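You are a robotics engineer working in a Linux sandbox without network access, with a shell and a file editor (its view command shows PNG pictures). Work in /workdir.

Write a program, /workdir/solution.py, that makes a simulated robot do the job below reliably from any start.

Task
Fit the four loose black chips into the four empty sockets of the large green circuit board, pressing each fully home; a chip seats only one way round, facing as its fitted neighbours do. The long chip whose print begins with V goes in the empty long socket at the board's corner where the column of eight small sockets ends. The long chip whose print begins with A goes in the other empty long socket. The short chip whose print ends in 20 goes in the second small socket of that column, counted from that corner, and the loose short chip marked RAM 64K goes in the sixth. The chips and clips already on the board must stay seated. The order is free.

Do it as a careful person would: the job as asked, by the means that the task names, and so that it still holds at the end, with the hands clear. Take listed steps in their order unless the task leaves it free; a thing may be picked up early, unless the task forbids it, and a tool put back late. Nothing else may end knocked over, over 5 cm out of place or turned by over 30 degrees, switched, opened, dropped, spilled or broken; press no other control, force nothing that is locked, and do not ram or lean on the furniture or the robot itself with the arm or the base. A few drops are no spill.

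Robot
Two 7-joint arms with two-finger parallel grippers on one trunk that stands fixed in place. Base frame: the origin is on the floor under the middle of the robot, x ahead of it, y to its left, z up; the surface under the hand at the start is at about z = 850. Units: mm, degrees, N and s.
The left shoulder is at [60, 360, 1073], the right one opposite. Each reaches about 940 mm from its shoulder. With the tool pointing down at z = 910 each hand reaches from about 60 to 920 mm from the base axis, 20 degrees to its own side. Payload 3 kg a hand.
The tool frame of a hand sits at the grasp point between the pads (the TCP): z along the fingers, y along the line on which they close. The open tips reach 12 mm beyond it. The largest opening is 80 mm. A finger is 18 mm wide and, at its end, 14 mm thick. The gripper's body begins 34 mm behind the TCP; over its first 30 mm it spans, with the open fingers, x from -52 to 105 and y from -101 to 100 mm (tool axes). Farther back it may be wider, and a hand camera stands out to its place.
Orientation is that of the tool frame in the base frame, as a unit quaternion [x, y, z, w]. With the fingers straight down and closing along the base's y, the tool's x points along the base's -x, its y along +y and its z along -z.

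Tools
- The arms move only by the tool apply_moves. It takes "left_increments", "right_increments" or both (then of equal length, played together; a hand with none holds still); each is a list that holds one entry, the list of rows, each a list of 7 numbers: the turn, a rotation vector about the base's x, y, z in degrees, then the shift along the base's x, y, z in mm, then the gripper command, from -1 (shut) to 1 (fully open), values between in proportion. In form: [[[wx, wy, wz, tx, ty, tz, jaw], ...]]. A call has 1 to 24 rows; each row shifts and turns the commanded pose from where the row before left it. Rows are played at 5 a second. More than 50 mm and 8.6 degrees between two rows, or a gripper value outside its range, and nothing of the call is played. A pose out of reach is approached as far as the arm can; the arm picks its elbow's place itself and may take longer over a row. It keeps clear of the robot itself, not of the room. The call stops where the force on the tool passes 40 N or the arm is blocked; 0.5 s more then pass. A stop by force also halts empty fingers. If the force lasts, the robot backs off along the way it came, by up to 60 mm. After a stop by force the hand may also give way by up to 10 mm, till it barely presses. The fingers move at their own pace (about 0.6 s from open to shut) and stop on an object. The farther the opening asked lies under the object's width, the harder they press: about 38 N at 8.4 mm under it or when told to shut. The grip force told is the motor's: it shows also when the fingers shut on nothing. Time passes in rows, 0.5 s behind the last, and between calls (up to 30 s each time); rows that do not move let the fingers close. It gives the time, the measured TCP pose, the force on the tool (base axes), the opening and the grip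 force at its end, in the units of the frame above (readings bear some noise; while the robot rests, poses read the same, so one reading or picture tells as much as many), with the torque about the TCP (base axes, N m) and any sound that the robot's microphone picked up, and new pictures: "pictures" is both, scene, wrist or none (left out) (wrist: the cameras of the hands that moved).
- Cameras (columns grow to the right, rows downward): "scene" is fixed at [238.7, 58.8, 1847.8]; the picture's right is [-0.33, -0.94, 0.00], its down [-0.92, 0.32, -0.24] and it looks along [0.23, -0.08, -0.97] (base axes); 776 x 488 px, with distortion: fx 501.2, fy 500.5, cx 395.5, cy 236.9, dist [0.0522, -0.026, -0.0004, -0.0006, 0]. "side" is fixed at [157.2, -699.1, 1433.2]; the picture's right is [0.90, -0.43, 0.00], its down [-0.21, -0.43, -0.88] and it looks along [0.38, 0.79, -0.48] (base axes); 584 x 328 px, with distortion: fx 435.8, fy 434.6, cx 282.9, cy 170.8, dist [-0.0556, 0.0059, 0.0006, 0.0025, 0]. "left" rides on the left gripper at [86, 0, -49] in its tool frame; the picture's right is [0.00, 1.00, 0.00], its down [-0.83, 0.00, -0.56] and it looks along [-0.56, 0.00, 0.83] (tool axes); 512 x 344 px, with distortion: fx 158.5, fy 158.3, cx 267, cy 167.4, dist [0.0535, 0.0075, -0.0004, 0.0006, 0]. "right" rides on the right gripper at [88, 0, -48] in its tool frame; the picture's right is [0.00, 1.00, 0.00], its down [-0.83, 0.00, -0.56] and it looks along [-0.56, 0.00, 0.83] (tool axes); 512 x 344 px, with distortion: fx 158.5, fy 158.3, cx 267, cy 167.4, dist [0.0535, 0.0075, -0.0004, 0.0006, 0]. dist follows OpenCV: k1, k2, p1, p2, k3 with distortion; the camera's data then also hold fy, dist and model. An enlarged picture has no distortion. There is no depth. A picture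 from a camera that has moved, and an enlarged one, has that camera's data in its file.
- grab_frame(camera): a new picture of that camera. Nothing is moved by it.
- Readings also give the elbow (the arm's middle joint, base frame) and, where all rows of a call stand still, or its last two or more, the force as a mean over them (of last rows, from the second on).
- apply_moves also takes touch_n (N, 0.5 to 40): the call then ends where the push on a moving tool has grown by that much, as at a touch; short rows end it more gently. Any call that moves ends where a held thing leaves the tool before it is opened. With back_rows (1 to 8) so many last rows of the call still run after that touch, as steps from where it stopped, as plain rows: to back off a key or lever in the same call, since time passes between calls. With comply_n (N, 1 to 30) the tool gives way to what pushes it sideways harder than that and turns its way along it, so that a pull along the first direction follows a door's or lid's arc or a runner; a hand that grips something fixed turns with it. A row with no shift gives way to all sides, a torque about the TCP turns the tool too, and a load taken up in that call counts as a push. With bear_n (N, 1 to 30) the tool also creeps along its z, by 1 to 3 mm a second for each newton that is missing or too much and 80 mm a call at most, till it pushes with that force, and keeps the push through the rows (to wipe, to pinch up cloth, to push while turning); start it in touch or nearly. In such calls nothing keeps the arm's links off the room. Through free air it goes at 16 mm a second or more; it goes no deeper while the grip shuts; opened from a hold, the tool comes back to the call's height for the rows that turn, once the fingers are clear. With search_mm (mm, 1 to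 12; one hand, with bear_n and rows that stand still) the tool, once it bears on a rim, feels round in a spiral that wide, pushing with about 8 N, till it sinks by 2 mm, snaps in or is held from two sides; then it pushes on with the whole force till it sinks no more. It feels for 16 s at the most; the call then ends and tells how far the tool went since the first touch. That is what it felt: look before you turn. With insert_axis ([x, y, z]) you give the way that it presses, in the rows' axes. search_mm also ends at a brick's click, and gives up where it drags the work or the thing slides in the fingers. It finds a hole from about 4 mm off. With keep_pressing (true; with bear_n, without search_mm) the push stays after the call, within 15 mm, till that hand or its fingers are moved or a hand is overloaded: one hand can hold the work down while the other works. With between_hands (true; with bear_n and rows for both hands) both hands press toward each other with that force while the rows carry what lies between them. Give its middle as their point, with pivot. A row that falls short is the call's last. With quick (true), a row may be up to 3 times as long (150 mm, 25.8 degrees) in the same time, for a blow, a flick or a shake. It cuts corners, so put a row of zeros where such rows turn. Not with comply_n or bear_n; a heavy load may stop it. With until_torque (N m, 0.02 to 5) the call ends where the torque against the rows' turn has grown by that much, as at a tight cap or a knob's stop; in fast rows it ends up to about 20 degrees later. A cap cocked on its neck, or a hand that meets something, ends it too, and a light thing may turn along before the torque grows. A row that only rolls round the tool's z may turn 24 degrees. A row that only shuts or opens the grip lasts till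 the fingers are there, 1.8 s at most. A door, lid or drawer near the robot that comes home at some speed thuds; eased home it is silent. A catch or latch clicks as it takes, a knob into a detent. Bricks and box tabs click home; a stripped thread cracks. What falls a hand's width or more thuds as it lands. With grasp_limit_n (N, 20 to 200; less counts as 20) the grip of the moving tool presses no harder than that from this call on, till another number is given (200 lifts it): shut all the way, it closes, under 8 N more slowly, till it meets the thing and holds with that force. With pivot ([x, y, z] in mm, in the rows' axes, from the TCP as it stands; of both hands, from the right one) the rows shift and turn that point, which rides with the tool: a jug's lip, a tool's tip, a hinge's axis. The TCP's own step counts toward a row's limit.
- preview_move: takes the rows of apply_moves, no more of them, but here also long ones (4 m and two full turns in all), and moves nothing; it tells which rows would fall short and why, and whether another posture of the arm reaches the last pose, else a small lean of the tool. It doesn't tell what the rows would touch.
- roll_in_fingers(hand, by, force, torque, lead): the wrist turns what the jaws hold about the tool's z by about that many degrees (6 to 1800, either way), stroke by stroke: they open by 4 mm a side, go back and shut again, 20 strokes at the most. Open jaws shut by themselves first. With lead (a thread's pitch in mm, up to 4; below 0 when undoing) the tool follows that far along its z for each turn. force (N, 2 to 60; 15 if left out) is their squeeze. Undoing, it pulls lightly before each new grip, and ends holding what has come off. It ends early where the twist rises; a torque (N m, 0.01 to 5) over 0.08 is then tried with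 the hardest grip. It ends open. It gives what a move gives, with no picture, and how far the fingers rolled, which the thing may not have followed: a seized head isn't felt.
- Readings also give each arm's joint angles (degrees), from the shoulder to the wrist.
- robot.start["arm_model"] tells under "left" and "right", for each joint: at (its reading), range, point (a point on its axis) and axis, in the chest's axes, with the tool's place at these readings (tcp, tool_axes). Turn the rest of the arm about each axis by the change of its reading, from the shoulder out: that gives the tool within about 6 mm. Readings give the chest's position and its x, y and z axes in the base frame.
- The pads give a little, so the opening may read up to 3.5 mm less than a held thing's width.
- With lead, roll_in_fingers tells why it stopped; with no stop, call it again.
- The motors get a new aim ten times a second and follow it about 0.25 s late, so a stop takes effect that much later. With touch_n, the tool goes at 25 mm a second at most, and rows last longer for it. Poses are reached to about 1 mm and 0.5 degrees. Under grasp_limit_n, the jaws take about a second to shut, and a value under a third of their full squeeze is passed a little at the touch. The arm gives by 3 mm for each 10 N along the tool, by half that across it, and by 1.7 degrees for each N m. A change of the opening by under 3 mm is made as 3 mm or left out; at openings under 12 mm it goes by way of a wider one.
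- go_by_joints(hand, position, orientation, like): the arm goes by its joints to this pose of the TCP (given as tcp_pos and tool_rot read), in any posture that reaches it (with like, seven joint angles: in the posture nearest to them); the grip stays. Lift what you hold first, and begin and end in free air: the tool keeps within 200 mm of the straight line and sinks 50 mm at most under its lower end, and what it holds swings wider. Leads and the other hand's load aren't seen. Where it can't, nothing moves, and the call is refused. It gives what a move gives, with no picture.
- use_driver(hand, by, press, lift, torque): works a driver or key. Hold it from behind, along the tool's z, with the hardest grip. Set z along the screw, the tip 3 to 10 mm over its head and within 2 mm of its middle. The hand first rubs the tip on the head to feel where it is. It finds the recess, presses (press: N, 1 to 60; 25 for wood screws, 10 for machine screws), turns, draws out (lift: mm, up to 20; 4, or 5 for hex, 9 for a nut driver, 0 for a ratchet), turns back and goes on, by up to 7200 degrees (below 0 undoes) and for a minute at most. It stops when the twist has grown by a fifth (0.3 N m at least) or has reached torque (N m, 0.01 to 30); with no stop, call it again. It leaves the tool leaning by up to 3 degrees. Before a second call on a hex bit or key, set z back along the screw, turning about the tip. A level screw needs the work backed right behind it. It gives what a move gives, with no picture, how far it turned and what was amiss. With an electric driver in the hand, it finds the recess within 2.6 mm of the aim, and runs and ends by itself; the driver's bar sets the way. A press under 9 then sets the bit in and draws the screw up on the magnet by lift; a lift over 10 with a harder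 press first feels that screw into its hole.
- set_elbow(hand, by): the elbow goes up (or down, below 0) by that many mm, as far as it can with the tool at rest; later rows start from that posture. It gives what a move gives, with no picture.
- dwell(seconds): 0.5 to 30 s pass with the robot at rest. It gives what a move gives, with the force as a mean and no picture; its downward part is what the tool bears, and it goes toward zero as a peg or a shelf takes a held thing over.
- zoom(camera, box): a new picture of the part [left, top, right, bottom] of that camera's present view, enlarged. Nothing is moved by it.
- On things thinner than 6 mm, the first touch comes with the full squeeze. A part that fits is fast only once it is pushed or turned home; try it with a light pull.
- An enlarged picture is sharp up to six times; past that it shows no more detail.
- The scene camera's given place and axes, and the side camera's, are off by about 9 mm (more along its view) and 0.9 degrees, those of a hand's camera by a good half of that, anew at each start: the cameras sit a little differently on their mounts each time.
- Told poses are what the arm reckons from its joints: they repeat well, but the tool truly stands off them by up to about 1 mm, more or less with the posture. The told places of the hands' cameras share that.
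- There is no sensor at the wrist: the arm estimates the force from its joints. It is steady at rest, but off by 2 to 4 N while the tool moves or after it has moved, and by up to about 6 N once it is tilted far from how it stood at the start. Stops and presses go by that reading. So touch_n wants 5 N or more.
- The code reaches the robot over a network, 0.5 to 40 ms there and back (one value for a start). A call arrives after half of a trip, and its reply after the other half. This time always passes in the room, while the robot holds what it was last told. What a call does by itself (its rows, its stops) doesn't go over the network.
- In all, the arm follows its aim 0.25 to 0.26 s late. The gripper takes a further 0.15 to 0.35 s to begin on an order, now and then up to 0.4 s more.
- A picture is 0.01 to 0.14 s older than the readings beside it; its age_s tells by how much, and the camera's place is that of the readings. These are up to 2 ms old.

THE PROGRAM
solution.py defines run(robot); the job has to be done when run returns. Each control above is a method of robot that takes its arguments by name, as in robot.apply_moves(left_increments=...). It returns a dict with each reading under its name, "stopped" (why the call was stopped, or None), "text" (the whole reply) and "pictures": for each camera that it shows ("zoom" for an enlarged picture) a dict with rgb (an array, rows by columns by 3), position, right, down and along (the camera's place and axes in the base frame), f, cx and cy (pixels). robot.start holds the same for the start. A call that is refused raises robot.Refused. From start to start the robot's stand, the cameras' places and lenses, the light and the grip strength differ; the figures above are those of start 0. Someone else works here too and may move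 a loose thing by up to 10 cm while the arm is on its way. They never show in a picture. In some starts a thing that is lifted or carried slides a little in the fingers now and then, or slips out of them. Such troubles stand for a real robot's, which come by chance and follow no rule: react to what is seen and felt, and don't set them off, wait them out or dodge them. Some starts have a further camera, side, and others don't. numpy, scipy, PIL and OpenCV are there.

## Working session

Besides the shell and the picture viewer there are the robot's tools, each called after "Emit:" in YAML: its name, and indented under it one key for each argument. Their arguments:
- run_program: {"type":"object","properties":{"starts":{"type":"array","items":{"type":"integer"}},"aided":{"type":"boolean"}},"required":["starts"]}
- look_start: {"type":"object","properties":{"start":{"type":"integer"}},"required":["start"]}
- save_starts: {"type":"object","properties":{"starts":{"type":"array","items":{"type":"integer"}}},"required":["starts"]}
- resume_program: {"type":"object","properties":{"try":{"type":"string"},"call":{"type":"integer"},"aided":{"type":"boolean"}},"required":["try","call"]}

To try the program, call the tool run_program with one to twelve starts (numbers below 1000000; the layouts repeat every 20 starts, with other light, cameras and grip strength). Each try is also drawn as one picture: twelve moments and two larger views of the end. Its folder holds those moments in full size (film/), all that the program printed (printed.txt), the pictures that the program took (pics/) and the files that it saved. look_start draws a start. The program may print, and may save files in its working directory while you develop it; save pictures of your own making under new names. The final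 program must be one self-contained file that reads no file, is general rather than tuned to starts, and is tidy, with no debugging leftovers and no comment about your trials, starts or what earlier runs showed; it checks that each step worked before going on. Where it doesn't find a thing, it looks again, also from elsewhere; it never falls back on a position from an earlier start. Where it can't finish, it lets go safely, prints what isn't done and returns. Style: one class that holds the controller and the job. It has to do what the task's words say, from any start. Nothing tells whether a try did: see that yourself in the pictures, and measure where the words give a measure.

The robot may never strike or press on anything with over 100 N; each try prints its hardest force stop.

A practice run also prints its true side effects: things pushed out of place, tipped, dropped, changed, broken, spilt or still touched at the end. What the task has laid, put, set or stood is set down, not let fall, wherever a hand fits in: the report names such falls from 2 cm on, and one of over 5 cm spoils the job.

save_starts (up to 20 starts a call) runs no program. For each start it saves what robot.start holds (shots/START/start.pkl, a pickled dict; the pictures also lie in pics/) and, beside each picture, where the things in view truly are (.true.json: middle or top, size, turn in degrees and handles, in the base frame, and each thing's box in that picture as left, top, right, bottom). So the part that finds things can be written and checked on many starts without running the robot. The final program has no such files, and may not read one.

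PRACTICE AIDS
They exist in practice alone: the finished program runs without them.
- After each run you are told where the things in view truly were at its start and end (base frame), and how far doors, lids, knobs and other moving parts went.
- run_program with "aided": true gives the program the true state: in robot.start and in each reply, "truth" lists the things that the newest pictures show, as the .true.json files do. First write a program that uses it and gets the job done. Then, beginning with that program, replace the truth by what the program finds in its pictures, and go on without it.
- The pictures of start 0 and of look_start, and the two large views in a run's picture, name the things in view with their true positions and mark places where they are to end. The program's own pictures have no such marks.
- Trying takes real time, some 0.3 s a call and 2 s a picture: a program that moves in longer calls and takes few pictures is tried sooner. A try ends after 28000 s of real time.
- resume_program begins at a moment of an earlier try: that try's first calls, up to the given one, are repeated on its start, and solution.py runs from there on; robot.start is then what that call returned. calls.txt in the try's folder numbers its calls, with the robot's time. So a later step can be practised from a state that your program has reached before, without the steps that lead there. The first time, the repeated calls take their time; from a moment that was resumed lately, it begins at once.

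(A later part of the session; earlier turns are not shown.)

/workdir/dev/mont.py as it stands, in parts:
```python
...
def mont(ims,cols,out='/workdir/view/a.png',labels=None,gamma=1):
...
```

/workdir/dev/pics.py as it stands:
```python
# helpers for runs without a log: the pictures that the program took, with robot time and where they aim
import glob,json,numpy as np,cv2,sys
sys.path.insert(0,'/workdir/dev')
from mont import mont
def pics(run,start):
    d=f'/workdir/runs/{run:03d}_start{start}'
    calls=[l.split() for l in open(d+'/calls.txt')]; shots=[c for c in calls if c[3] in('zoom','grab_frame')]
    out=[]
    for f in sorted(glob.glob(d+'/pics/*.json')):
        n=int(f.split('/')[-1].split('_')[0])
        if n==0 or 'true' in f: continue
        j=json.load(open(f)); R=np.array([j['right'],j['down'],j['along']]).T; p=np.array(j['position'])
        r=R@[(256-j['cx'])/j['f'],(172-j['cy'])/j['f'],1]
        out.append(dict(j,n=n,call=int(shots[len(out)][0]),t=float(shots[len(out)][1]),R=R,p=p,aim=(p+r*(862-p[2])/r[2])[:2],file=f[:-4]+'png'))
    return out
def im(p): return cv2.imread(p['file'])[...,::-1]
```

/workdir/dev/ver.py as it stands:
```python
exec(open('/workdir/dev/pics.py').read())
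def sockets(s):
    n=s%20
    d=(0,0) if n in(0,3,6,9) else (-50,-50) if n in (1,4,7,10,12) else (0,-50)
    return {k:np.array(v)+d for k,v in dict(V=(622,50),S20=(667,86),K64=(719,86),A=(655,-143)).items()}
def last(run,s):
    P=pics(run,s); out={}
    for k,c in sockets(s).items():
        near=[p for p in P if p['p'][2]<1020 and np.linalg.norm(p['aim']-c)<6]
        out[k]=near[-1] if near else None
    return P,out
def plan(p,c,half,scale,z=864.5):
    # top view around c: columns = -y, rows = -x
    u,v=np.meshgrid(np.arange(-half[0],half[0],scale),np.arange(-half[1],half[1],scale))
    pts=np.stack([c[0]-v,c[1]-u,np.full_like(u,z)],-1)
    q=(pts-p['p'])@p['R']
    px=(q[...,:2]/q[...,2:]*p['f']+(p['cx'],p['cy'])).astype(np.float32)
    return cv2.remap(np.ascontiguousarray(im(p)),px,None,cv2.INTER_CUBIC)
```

```bash
cd /workdir && cat >> dev/ver.py <<'EOF'
def after_press(run,s):
    P=[p for p in pics(run,s) if p['p'][2]<1020]; out={}
    S=sockets(s)
    for a,b in zip(P,P[1:]):
        if b['call']-a['call']>=6 and np.linalg.norm(a['aim']-b['aim'])<5 and np.linalg.norm(a['p']-b['p'])<8:
            k=min(S,key=lambda k:np.linalg.norm(S[k]-b['aim']))
            if np.linalg.norm(S[k]-b['aim'])<18: out[k]=b
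    return out
EOF
python - <<'EOF'
exec(open('/workdir/dev/ver.py').read())
for part,ss in enumerate((range(300,304),range(304,308),range(308,312))):
    ims=[];lab=[]
    for s in ss:
        o=after_press(32,s)
        print(s,{k:(v['call'],round(v['t'])) for k,v in o.items()})
        for k in ('V','S20','K64','A'):
            ims.append(cv2.resize(np.ascontiguousarray(im(o[k])),(480,322),interpolation=cv2.INTER_AREA) if k in o else np.zeros((322,480,3),np.uint8)); lab.append(f'{s} {k}')
    mont(ims,4,out=f'/workdir/view/v{part}.png',labels=lab,gamma=0.7)
EOF
```

```text
300 {'V': (79, 74), 'S20': (110, 115), 'K64': (141, 156)}
301 {'V': (79, 78), 'S20': (110, 118), 'K64': (141, 159), 'A': (173, 204)}
302 {'V': (79, 78), 'S20': (110, 118), 'K64': (250, 288), 'A': (284, 334)}
303 {'V': (79, 81), 'S20': (110, 122), 'K64': (141, 165), 'A': (173, 211)}
304 {'V': (80, 82), 'S20': (111, 124), 'K64': (142, 167), 'A': (174, 213)}
305 {'V': (79, 79), 'S20': (110, 120), 'K64': (141, 160), 'A': (173, 207)}
306 {'V': (79, 79), 'S20': (110, 120), 'K64': (141, 160), 'A': (173, 207)}
307 {'S20': (131, 160), 'K64': (162, 200), 'A': (194, 246)}
308 {'V': (79, 76), 'S20': (110, 118), 'K64': (141, 160), 'A': (173, 206)}
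309 {'V': (79, 75), 'S20': (110, 115), 'K64': (141, 156), 'A': (174, 205)}
310 {'V': (79, 76), 'S20': (110, 116), 'K64': (167, 177), 'A': (199, 222)}
311 {'V': (79, 81), 'S20': (110, 122), 'K64': (141, 164), 'A': (173, 211)}
```

View /workdir/view/v0.png

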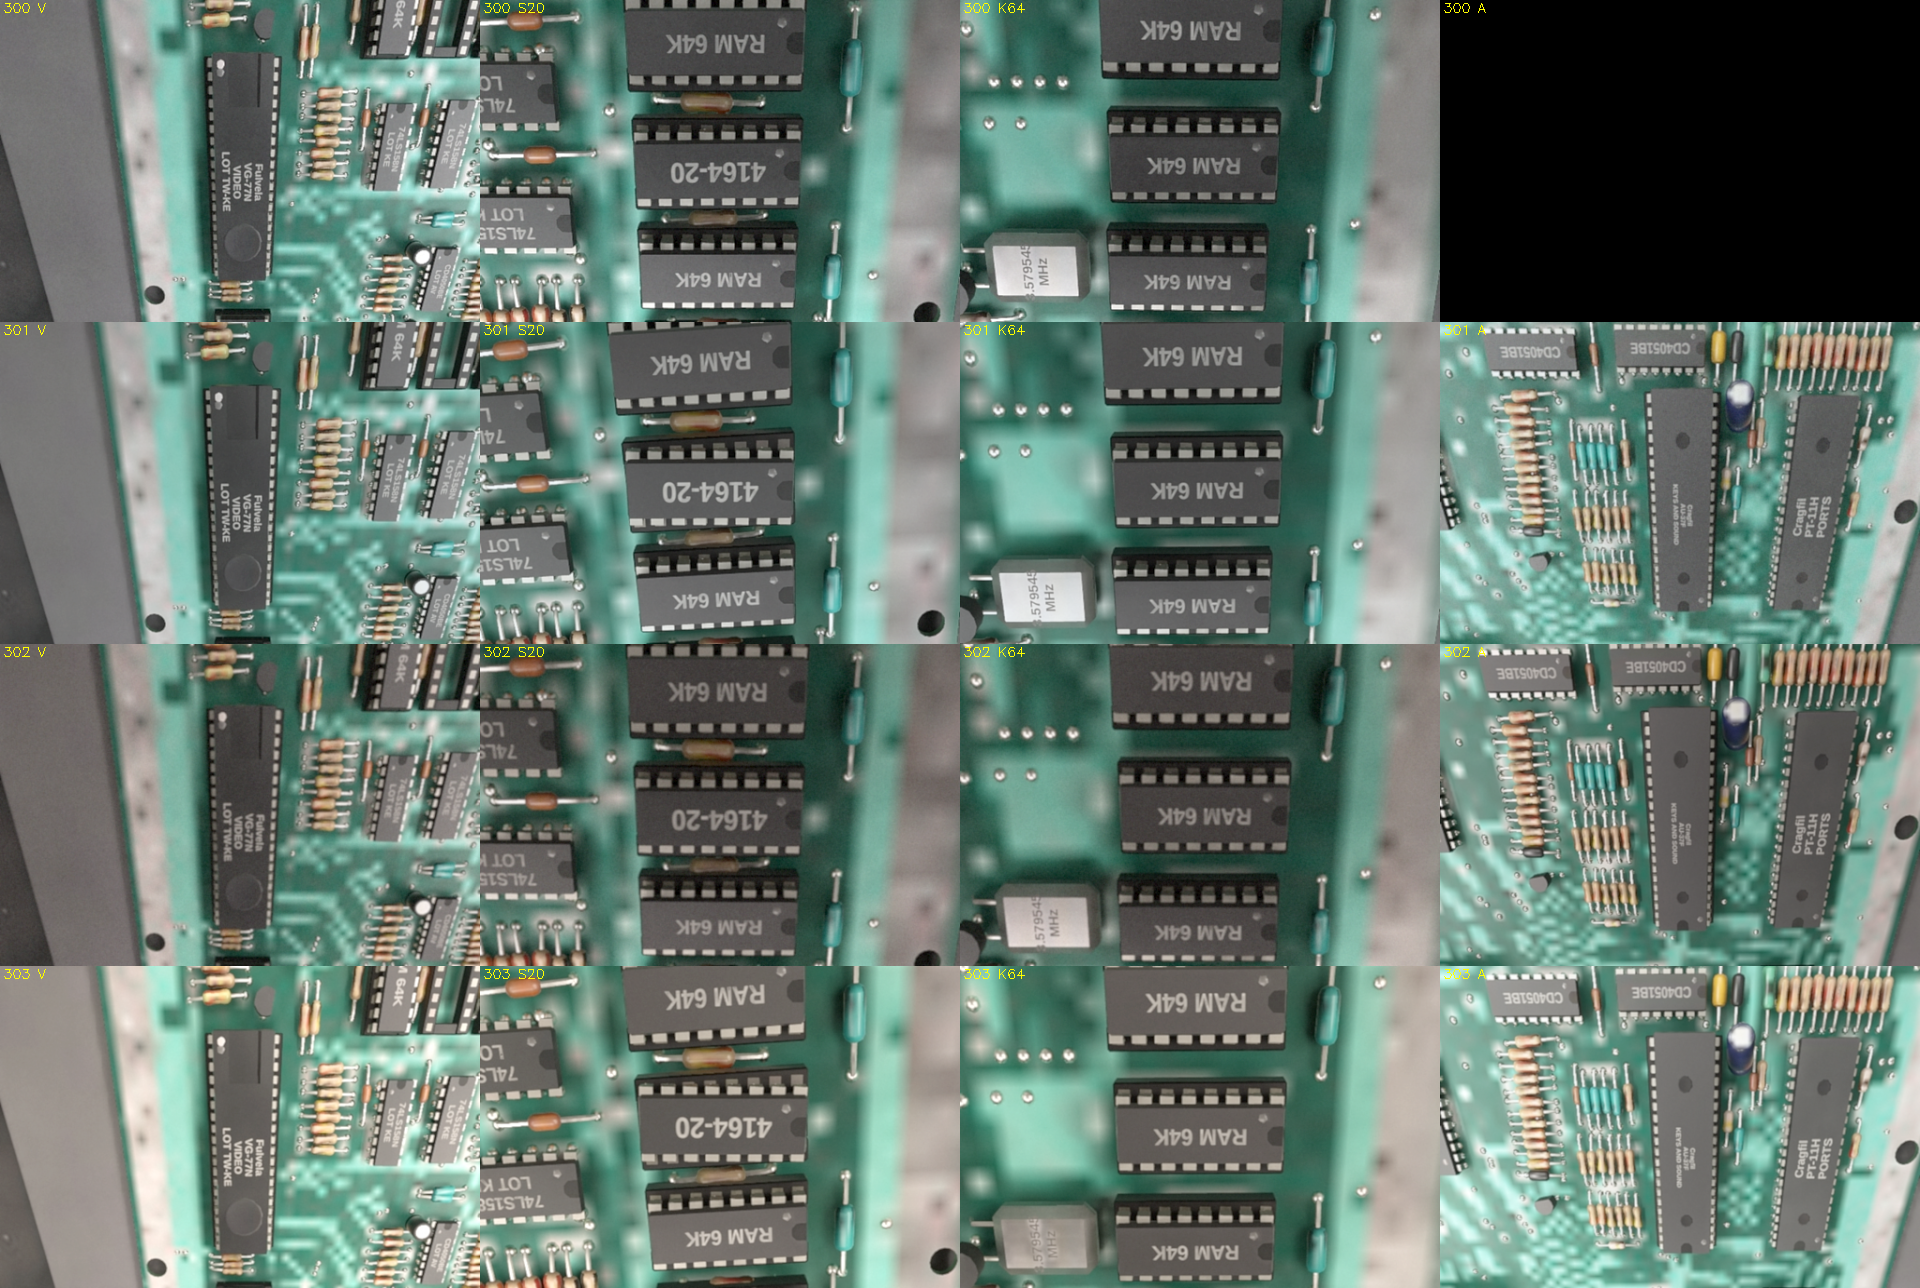

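View /workdir/view/v1.png

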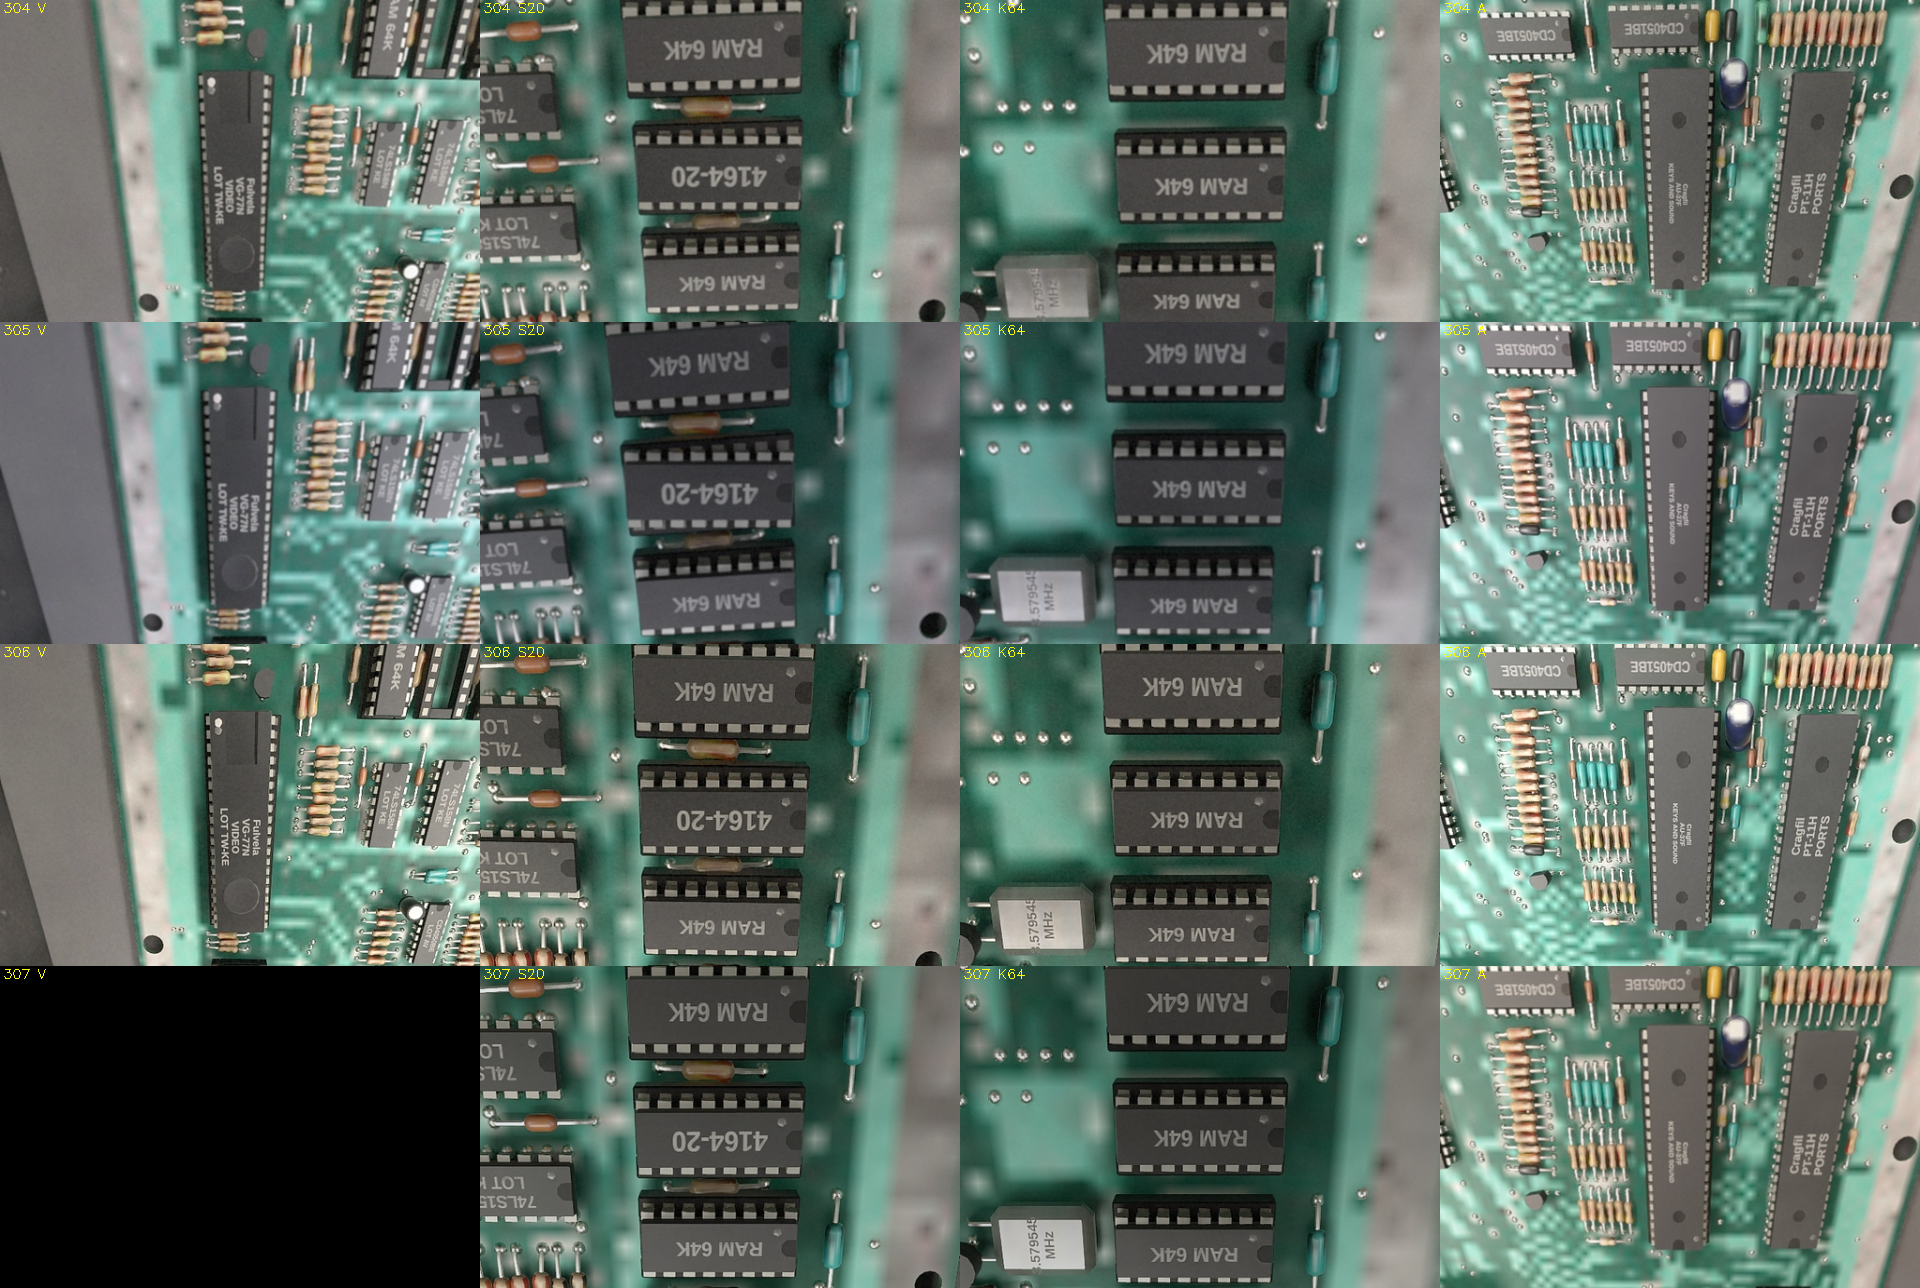

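View /workdir/view/v2.png

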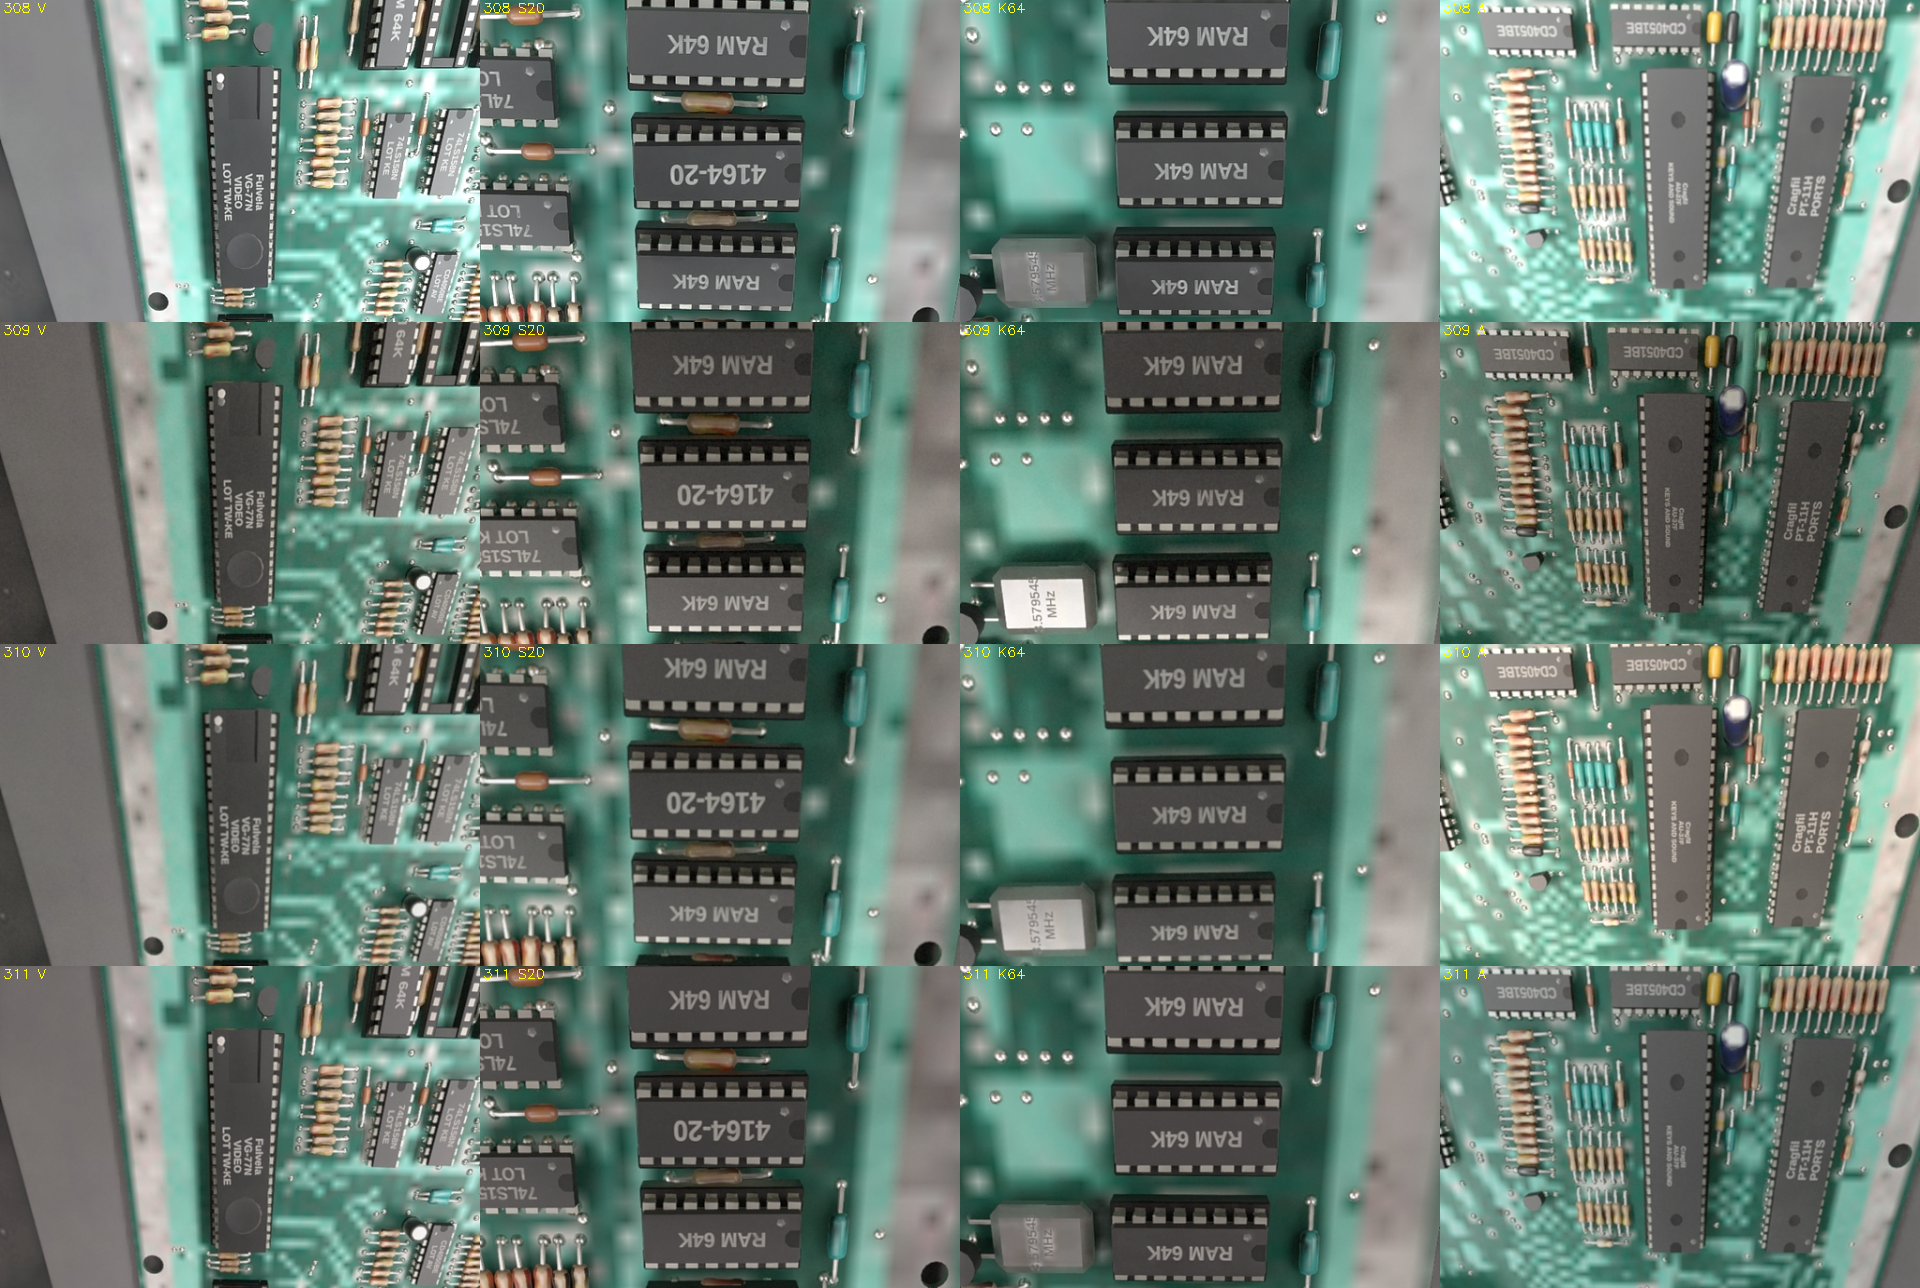

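```bash
cd /workdir && python - <<'EOF'
exec(open('/workdir/dev/ver.py').read())
ims=[];lab=[]
for s,lo,hi in ((300,155,999),(307,60,101)):
    P=[p for p in pics(32,s) if p['p'][2]<1020 and lo<=p['call']<=hi]
    print(s,[(p['call'],round(p['t']),p['aim'].round().tolist()) for p in P])
    for p in P:
        ims.append(cv2.resize(np.ascontiguousarray(im(p)),(384,258),interpolation=cv2.INTER_AREA)); lab.append(f"{s} c{p['call']} t{p['t']:.0f}")
    while len(ims)%5: ims.append(np.zeros((258,384,3),np.uint8)); lab.append('')
mont(ims,5,labels=lab,gamma=0.7)
EOF
```

```text
300 [(157, 178, [451.0, -44.0]), (159, 182, [566.0, -136.0]), (160, 182, [650.0, -151.0]), (181, 196, [654.0, -146.0]), (183, 198, [657.0, -145.0]), (185, 225, [658.0, -148.0]), (186, 225, [659.0, -143.0]), (193, 238, [658.0, -148.0])]
307 [(60, 50, [403.0, 7.0]), (63, 53, [403.0, -16.0]), (65, 56, [519.0, -17.0]), (66, 56, [580.0, 3.0]), (89, 79, [571.0, 7.0]), (91, 81, [567.0, 6.0]), (93, 108, [574.0, 9.0]), (94, 108, [574.0, 4.0]), (100, 119, [575.0, 10.0])]
```

View /workdir/view/a.png

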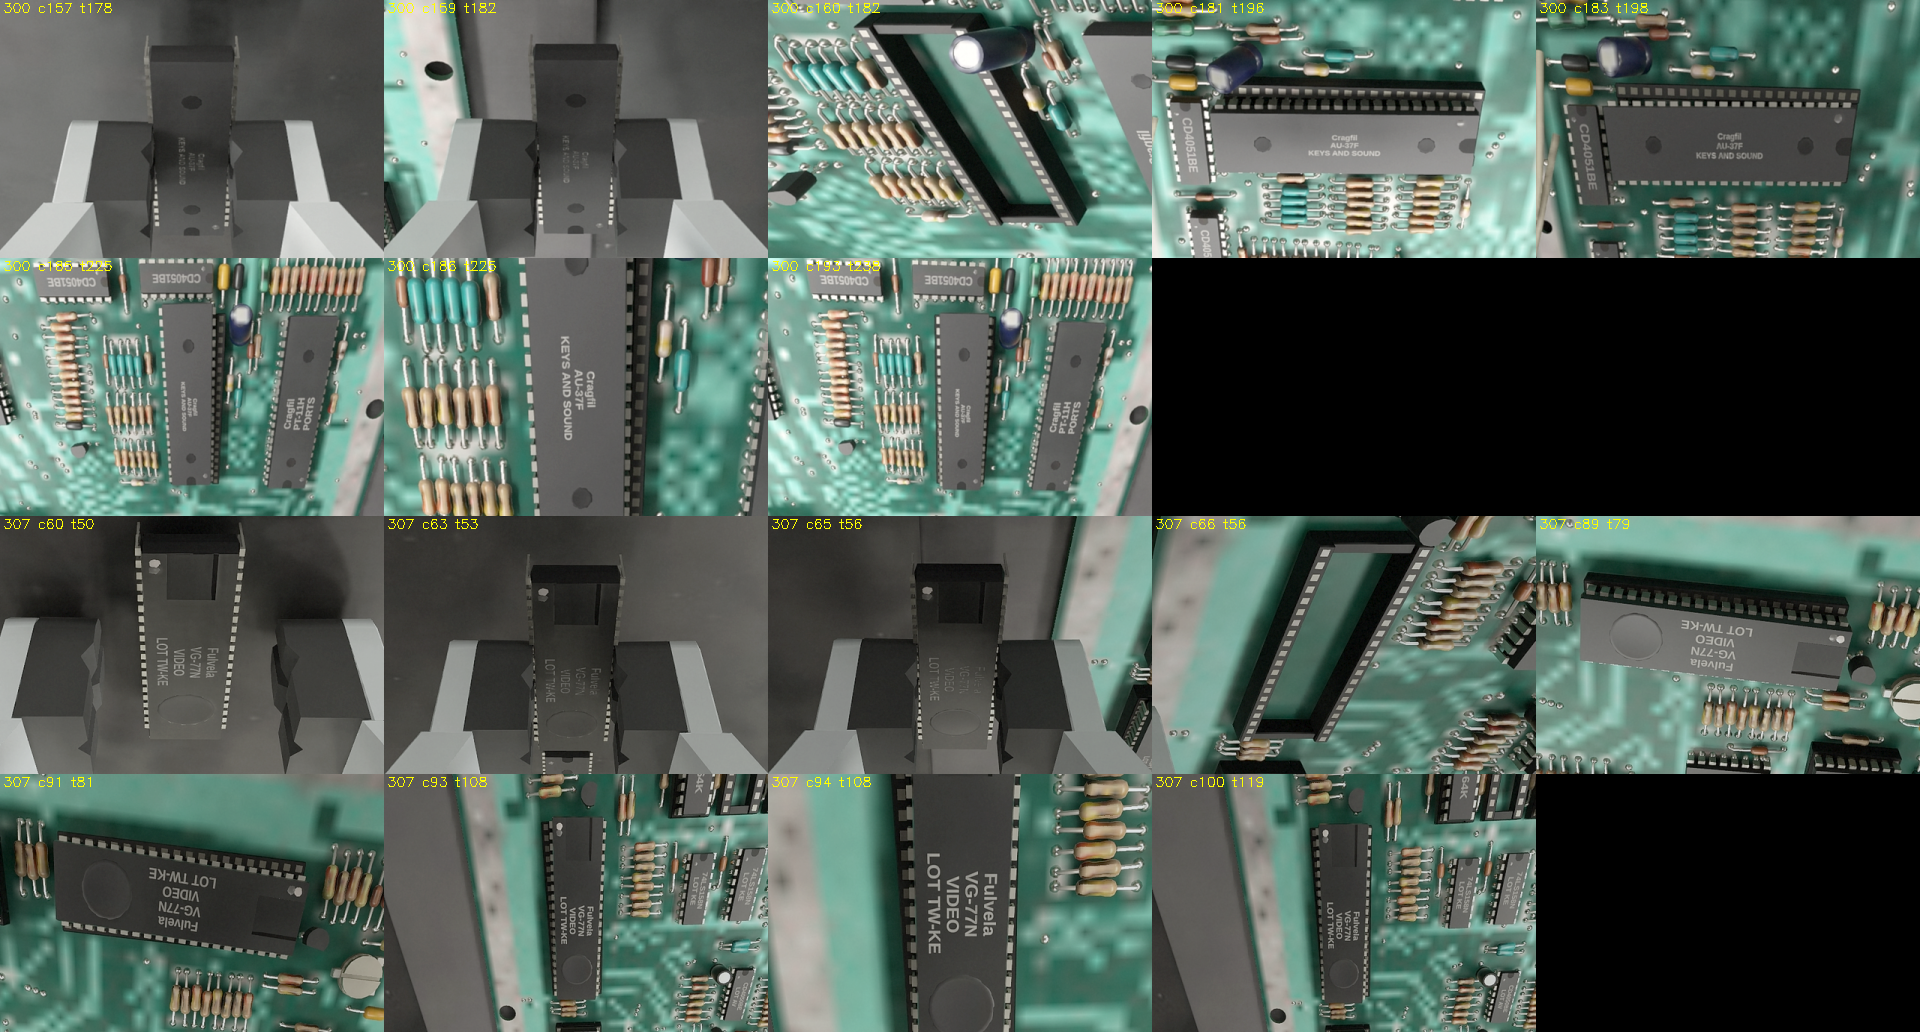

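```bash
cd /workdir; python - <<'EOF'
exec(open('/workdir/dev/ver.py').read())
ims=[];lab=[]
for s,lo,hi in ((302,118,251),(310,118,168)):
    P=[p for p in pics(32,s) if p['p'][2]<1020 and lo<=p['call']<=hi]
    print(s,[(p['call'],round(p['t']),p['aim'].round().astype(int).tolist()) for p in P])
    for p in P:
        ims.append(cv2.resize(np.ascontiguousarray(im(p)),(240,161),interpolation=cv2.INTER_AREA)); lab.append(f"{s} c{p['call']} t{p['t']:.0f}")
    while len(ims)%8: ims.append(np.zeros((161,240,3),np.uint8)); lab.append('')
mont(ims,8,labels=lab,gamma=0.7)
EOF
```

```text
302 [(118, 128, [396, 65]), (119, 128, [397, 64]), (122, 132, [390, 64]), (125, 134, [411, 66]), (127, 139, [733, 98]), (128, 140, [715, 41]), (135, 148, [717, 40]), (136, 148, [744, 40]), (137, 148, [731, 40]), (138, 148, [704, 40]), (139, 148, [690, 42]), (143, 154, [702, 46]), (145, 155, [702, 46]), (162, 175, [396, 63]), (163, 175, [397, 63]), (165, 178, [716, 41]), (167, 182, [396, 64]), (168, 182, [397, 64]), (171, 186, [389, 63]), (174, 189, [412, 65]), (200, 213, [663, 43]), (202, 215, [663, 43]), (204, 235, [549, 97]), (206, 237, [551, 96]), (208, 240, [552, 96]), (210, 243, [546, 96]), (222, 252, [523, 100]), (223, 252, [523, 101]), (225, 255, [715, 41]), (227, 258, [523, 101]), (228, 258, [524, 100]), (231, 262, [515, 100]), (234, 265, [540, 102]), (236, 268, [731, 96]), (237, 268, [714, 41]), (244, 276, [717, 41]), (250, 288, [716, 40])]
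310 [(118, 124, [349, 61]), (119, 124, [350, 61]), (122, 128, [344, 61]), (125, 131, [367, 62]), (139, 142, [453, 92]), (140, 142, [454, 92]), (142, 144, [670, 37]), (144, 147, [453, 92]), (145, 147, [454, 92]), (148, 151, [448, 92]), (151, 154, [473, 92]), (153, 157, [688, 94]), (154, 157, [670, 38]), (161, 166, [671, 38]), (167, 177, [670, 37])]
```

View /workdir/view/a.png

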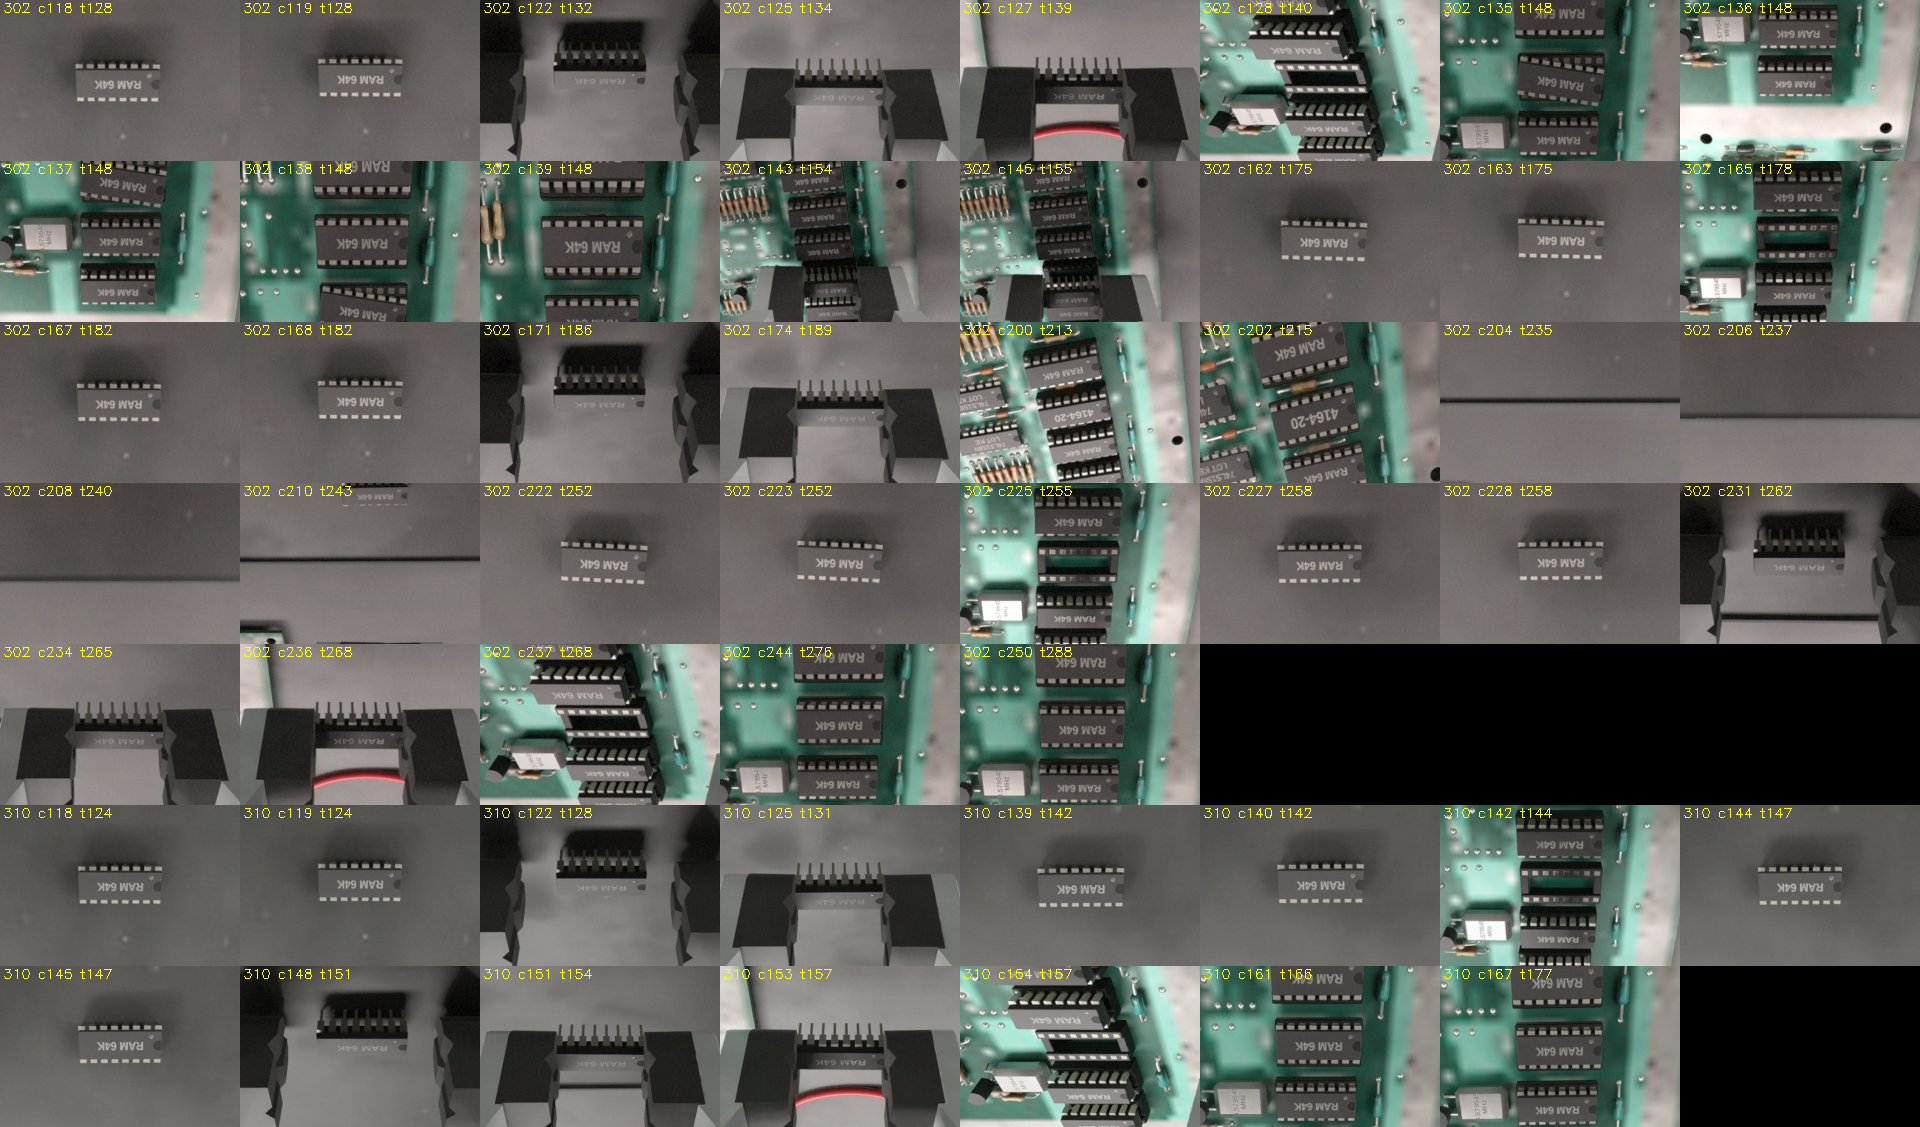

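View /workdir/runs/032_start302/film.png

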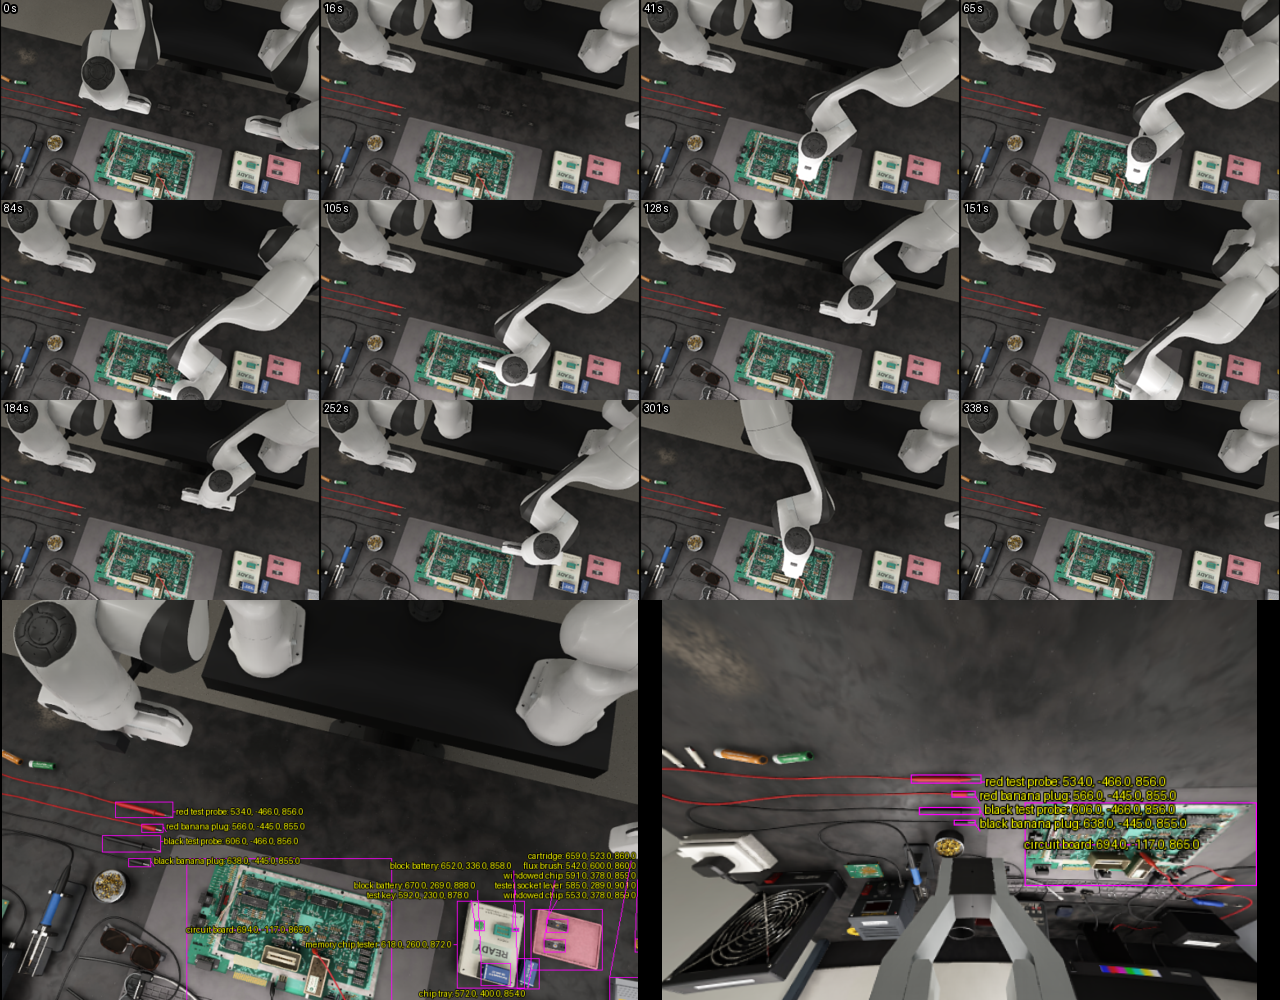

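```bash
cd /workdir
for s in $(seq 300 311); do cmp solution.py runs/032_start$s/solution.py || echo "differs $s"; done; echo compared
grep -n "truth\|pickle\|[^_]open(\|imwrite" solution.py; grep -c "^class " solution.py
python - <<'EOF'
exec(open('/workdir/dev/ver.py').read())
ims=[];lab=[]
for s in range(300,312):
    fs=sorted(glob.glob(f'/workdir/runs/032_start{s}/film/*.png'))
    a,b=(cv2.imread(f)[...,::-1] for f in (fs[1],fs[-1]))
    a=cv2.imread(fs[0])[...,::-1]
    f=b.astype(np.float32); g=((f[...,1]-np.maximum(f[...,0],.8*f[...,2]))/(f[...,1]+8)>.15).astype(np.uint8)
    g=cv2.morphologyEx(cv2.medianBlur(g,3),cv2.MORPH_CLOSE,np.ones((11,11)))
    c=max(cv2.findContours(g,cv2.RETR_EXTERNAL,cv2.CHAIN_APPROX_SIMPLE)[0],key=cv2.contourArea)
    x,y,w,h=cv2.boundingRect(c)
    cx,cy=x+w//2+15,min(y+h//2+10,b.shape[0]-70)
    for i,n in ((a,'start'),(b,'end')):
        ims.append(cv2.resize(np.ascontiguousarray(i[cy-70:cy+70,cx-100:cx+100]),(480,336),interpolation=cv2.INTER_CUBIC)); lab.append(f'{s} {n}')
print(a.shape)
mont(ims,4,labels=lab,gamma=0.8)
EOF
```

```text
compared
1
(400, 640, 3)
```

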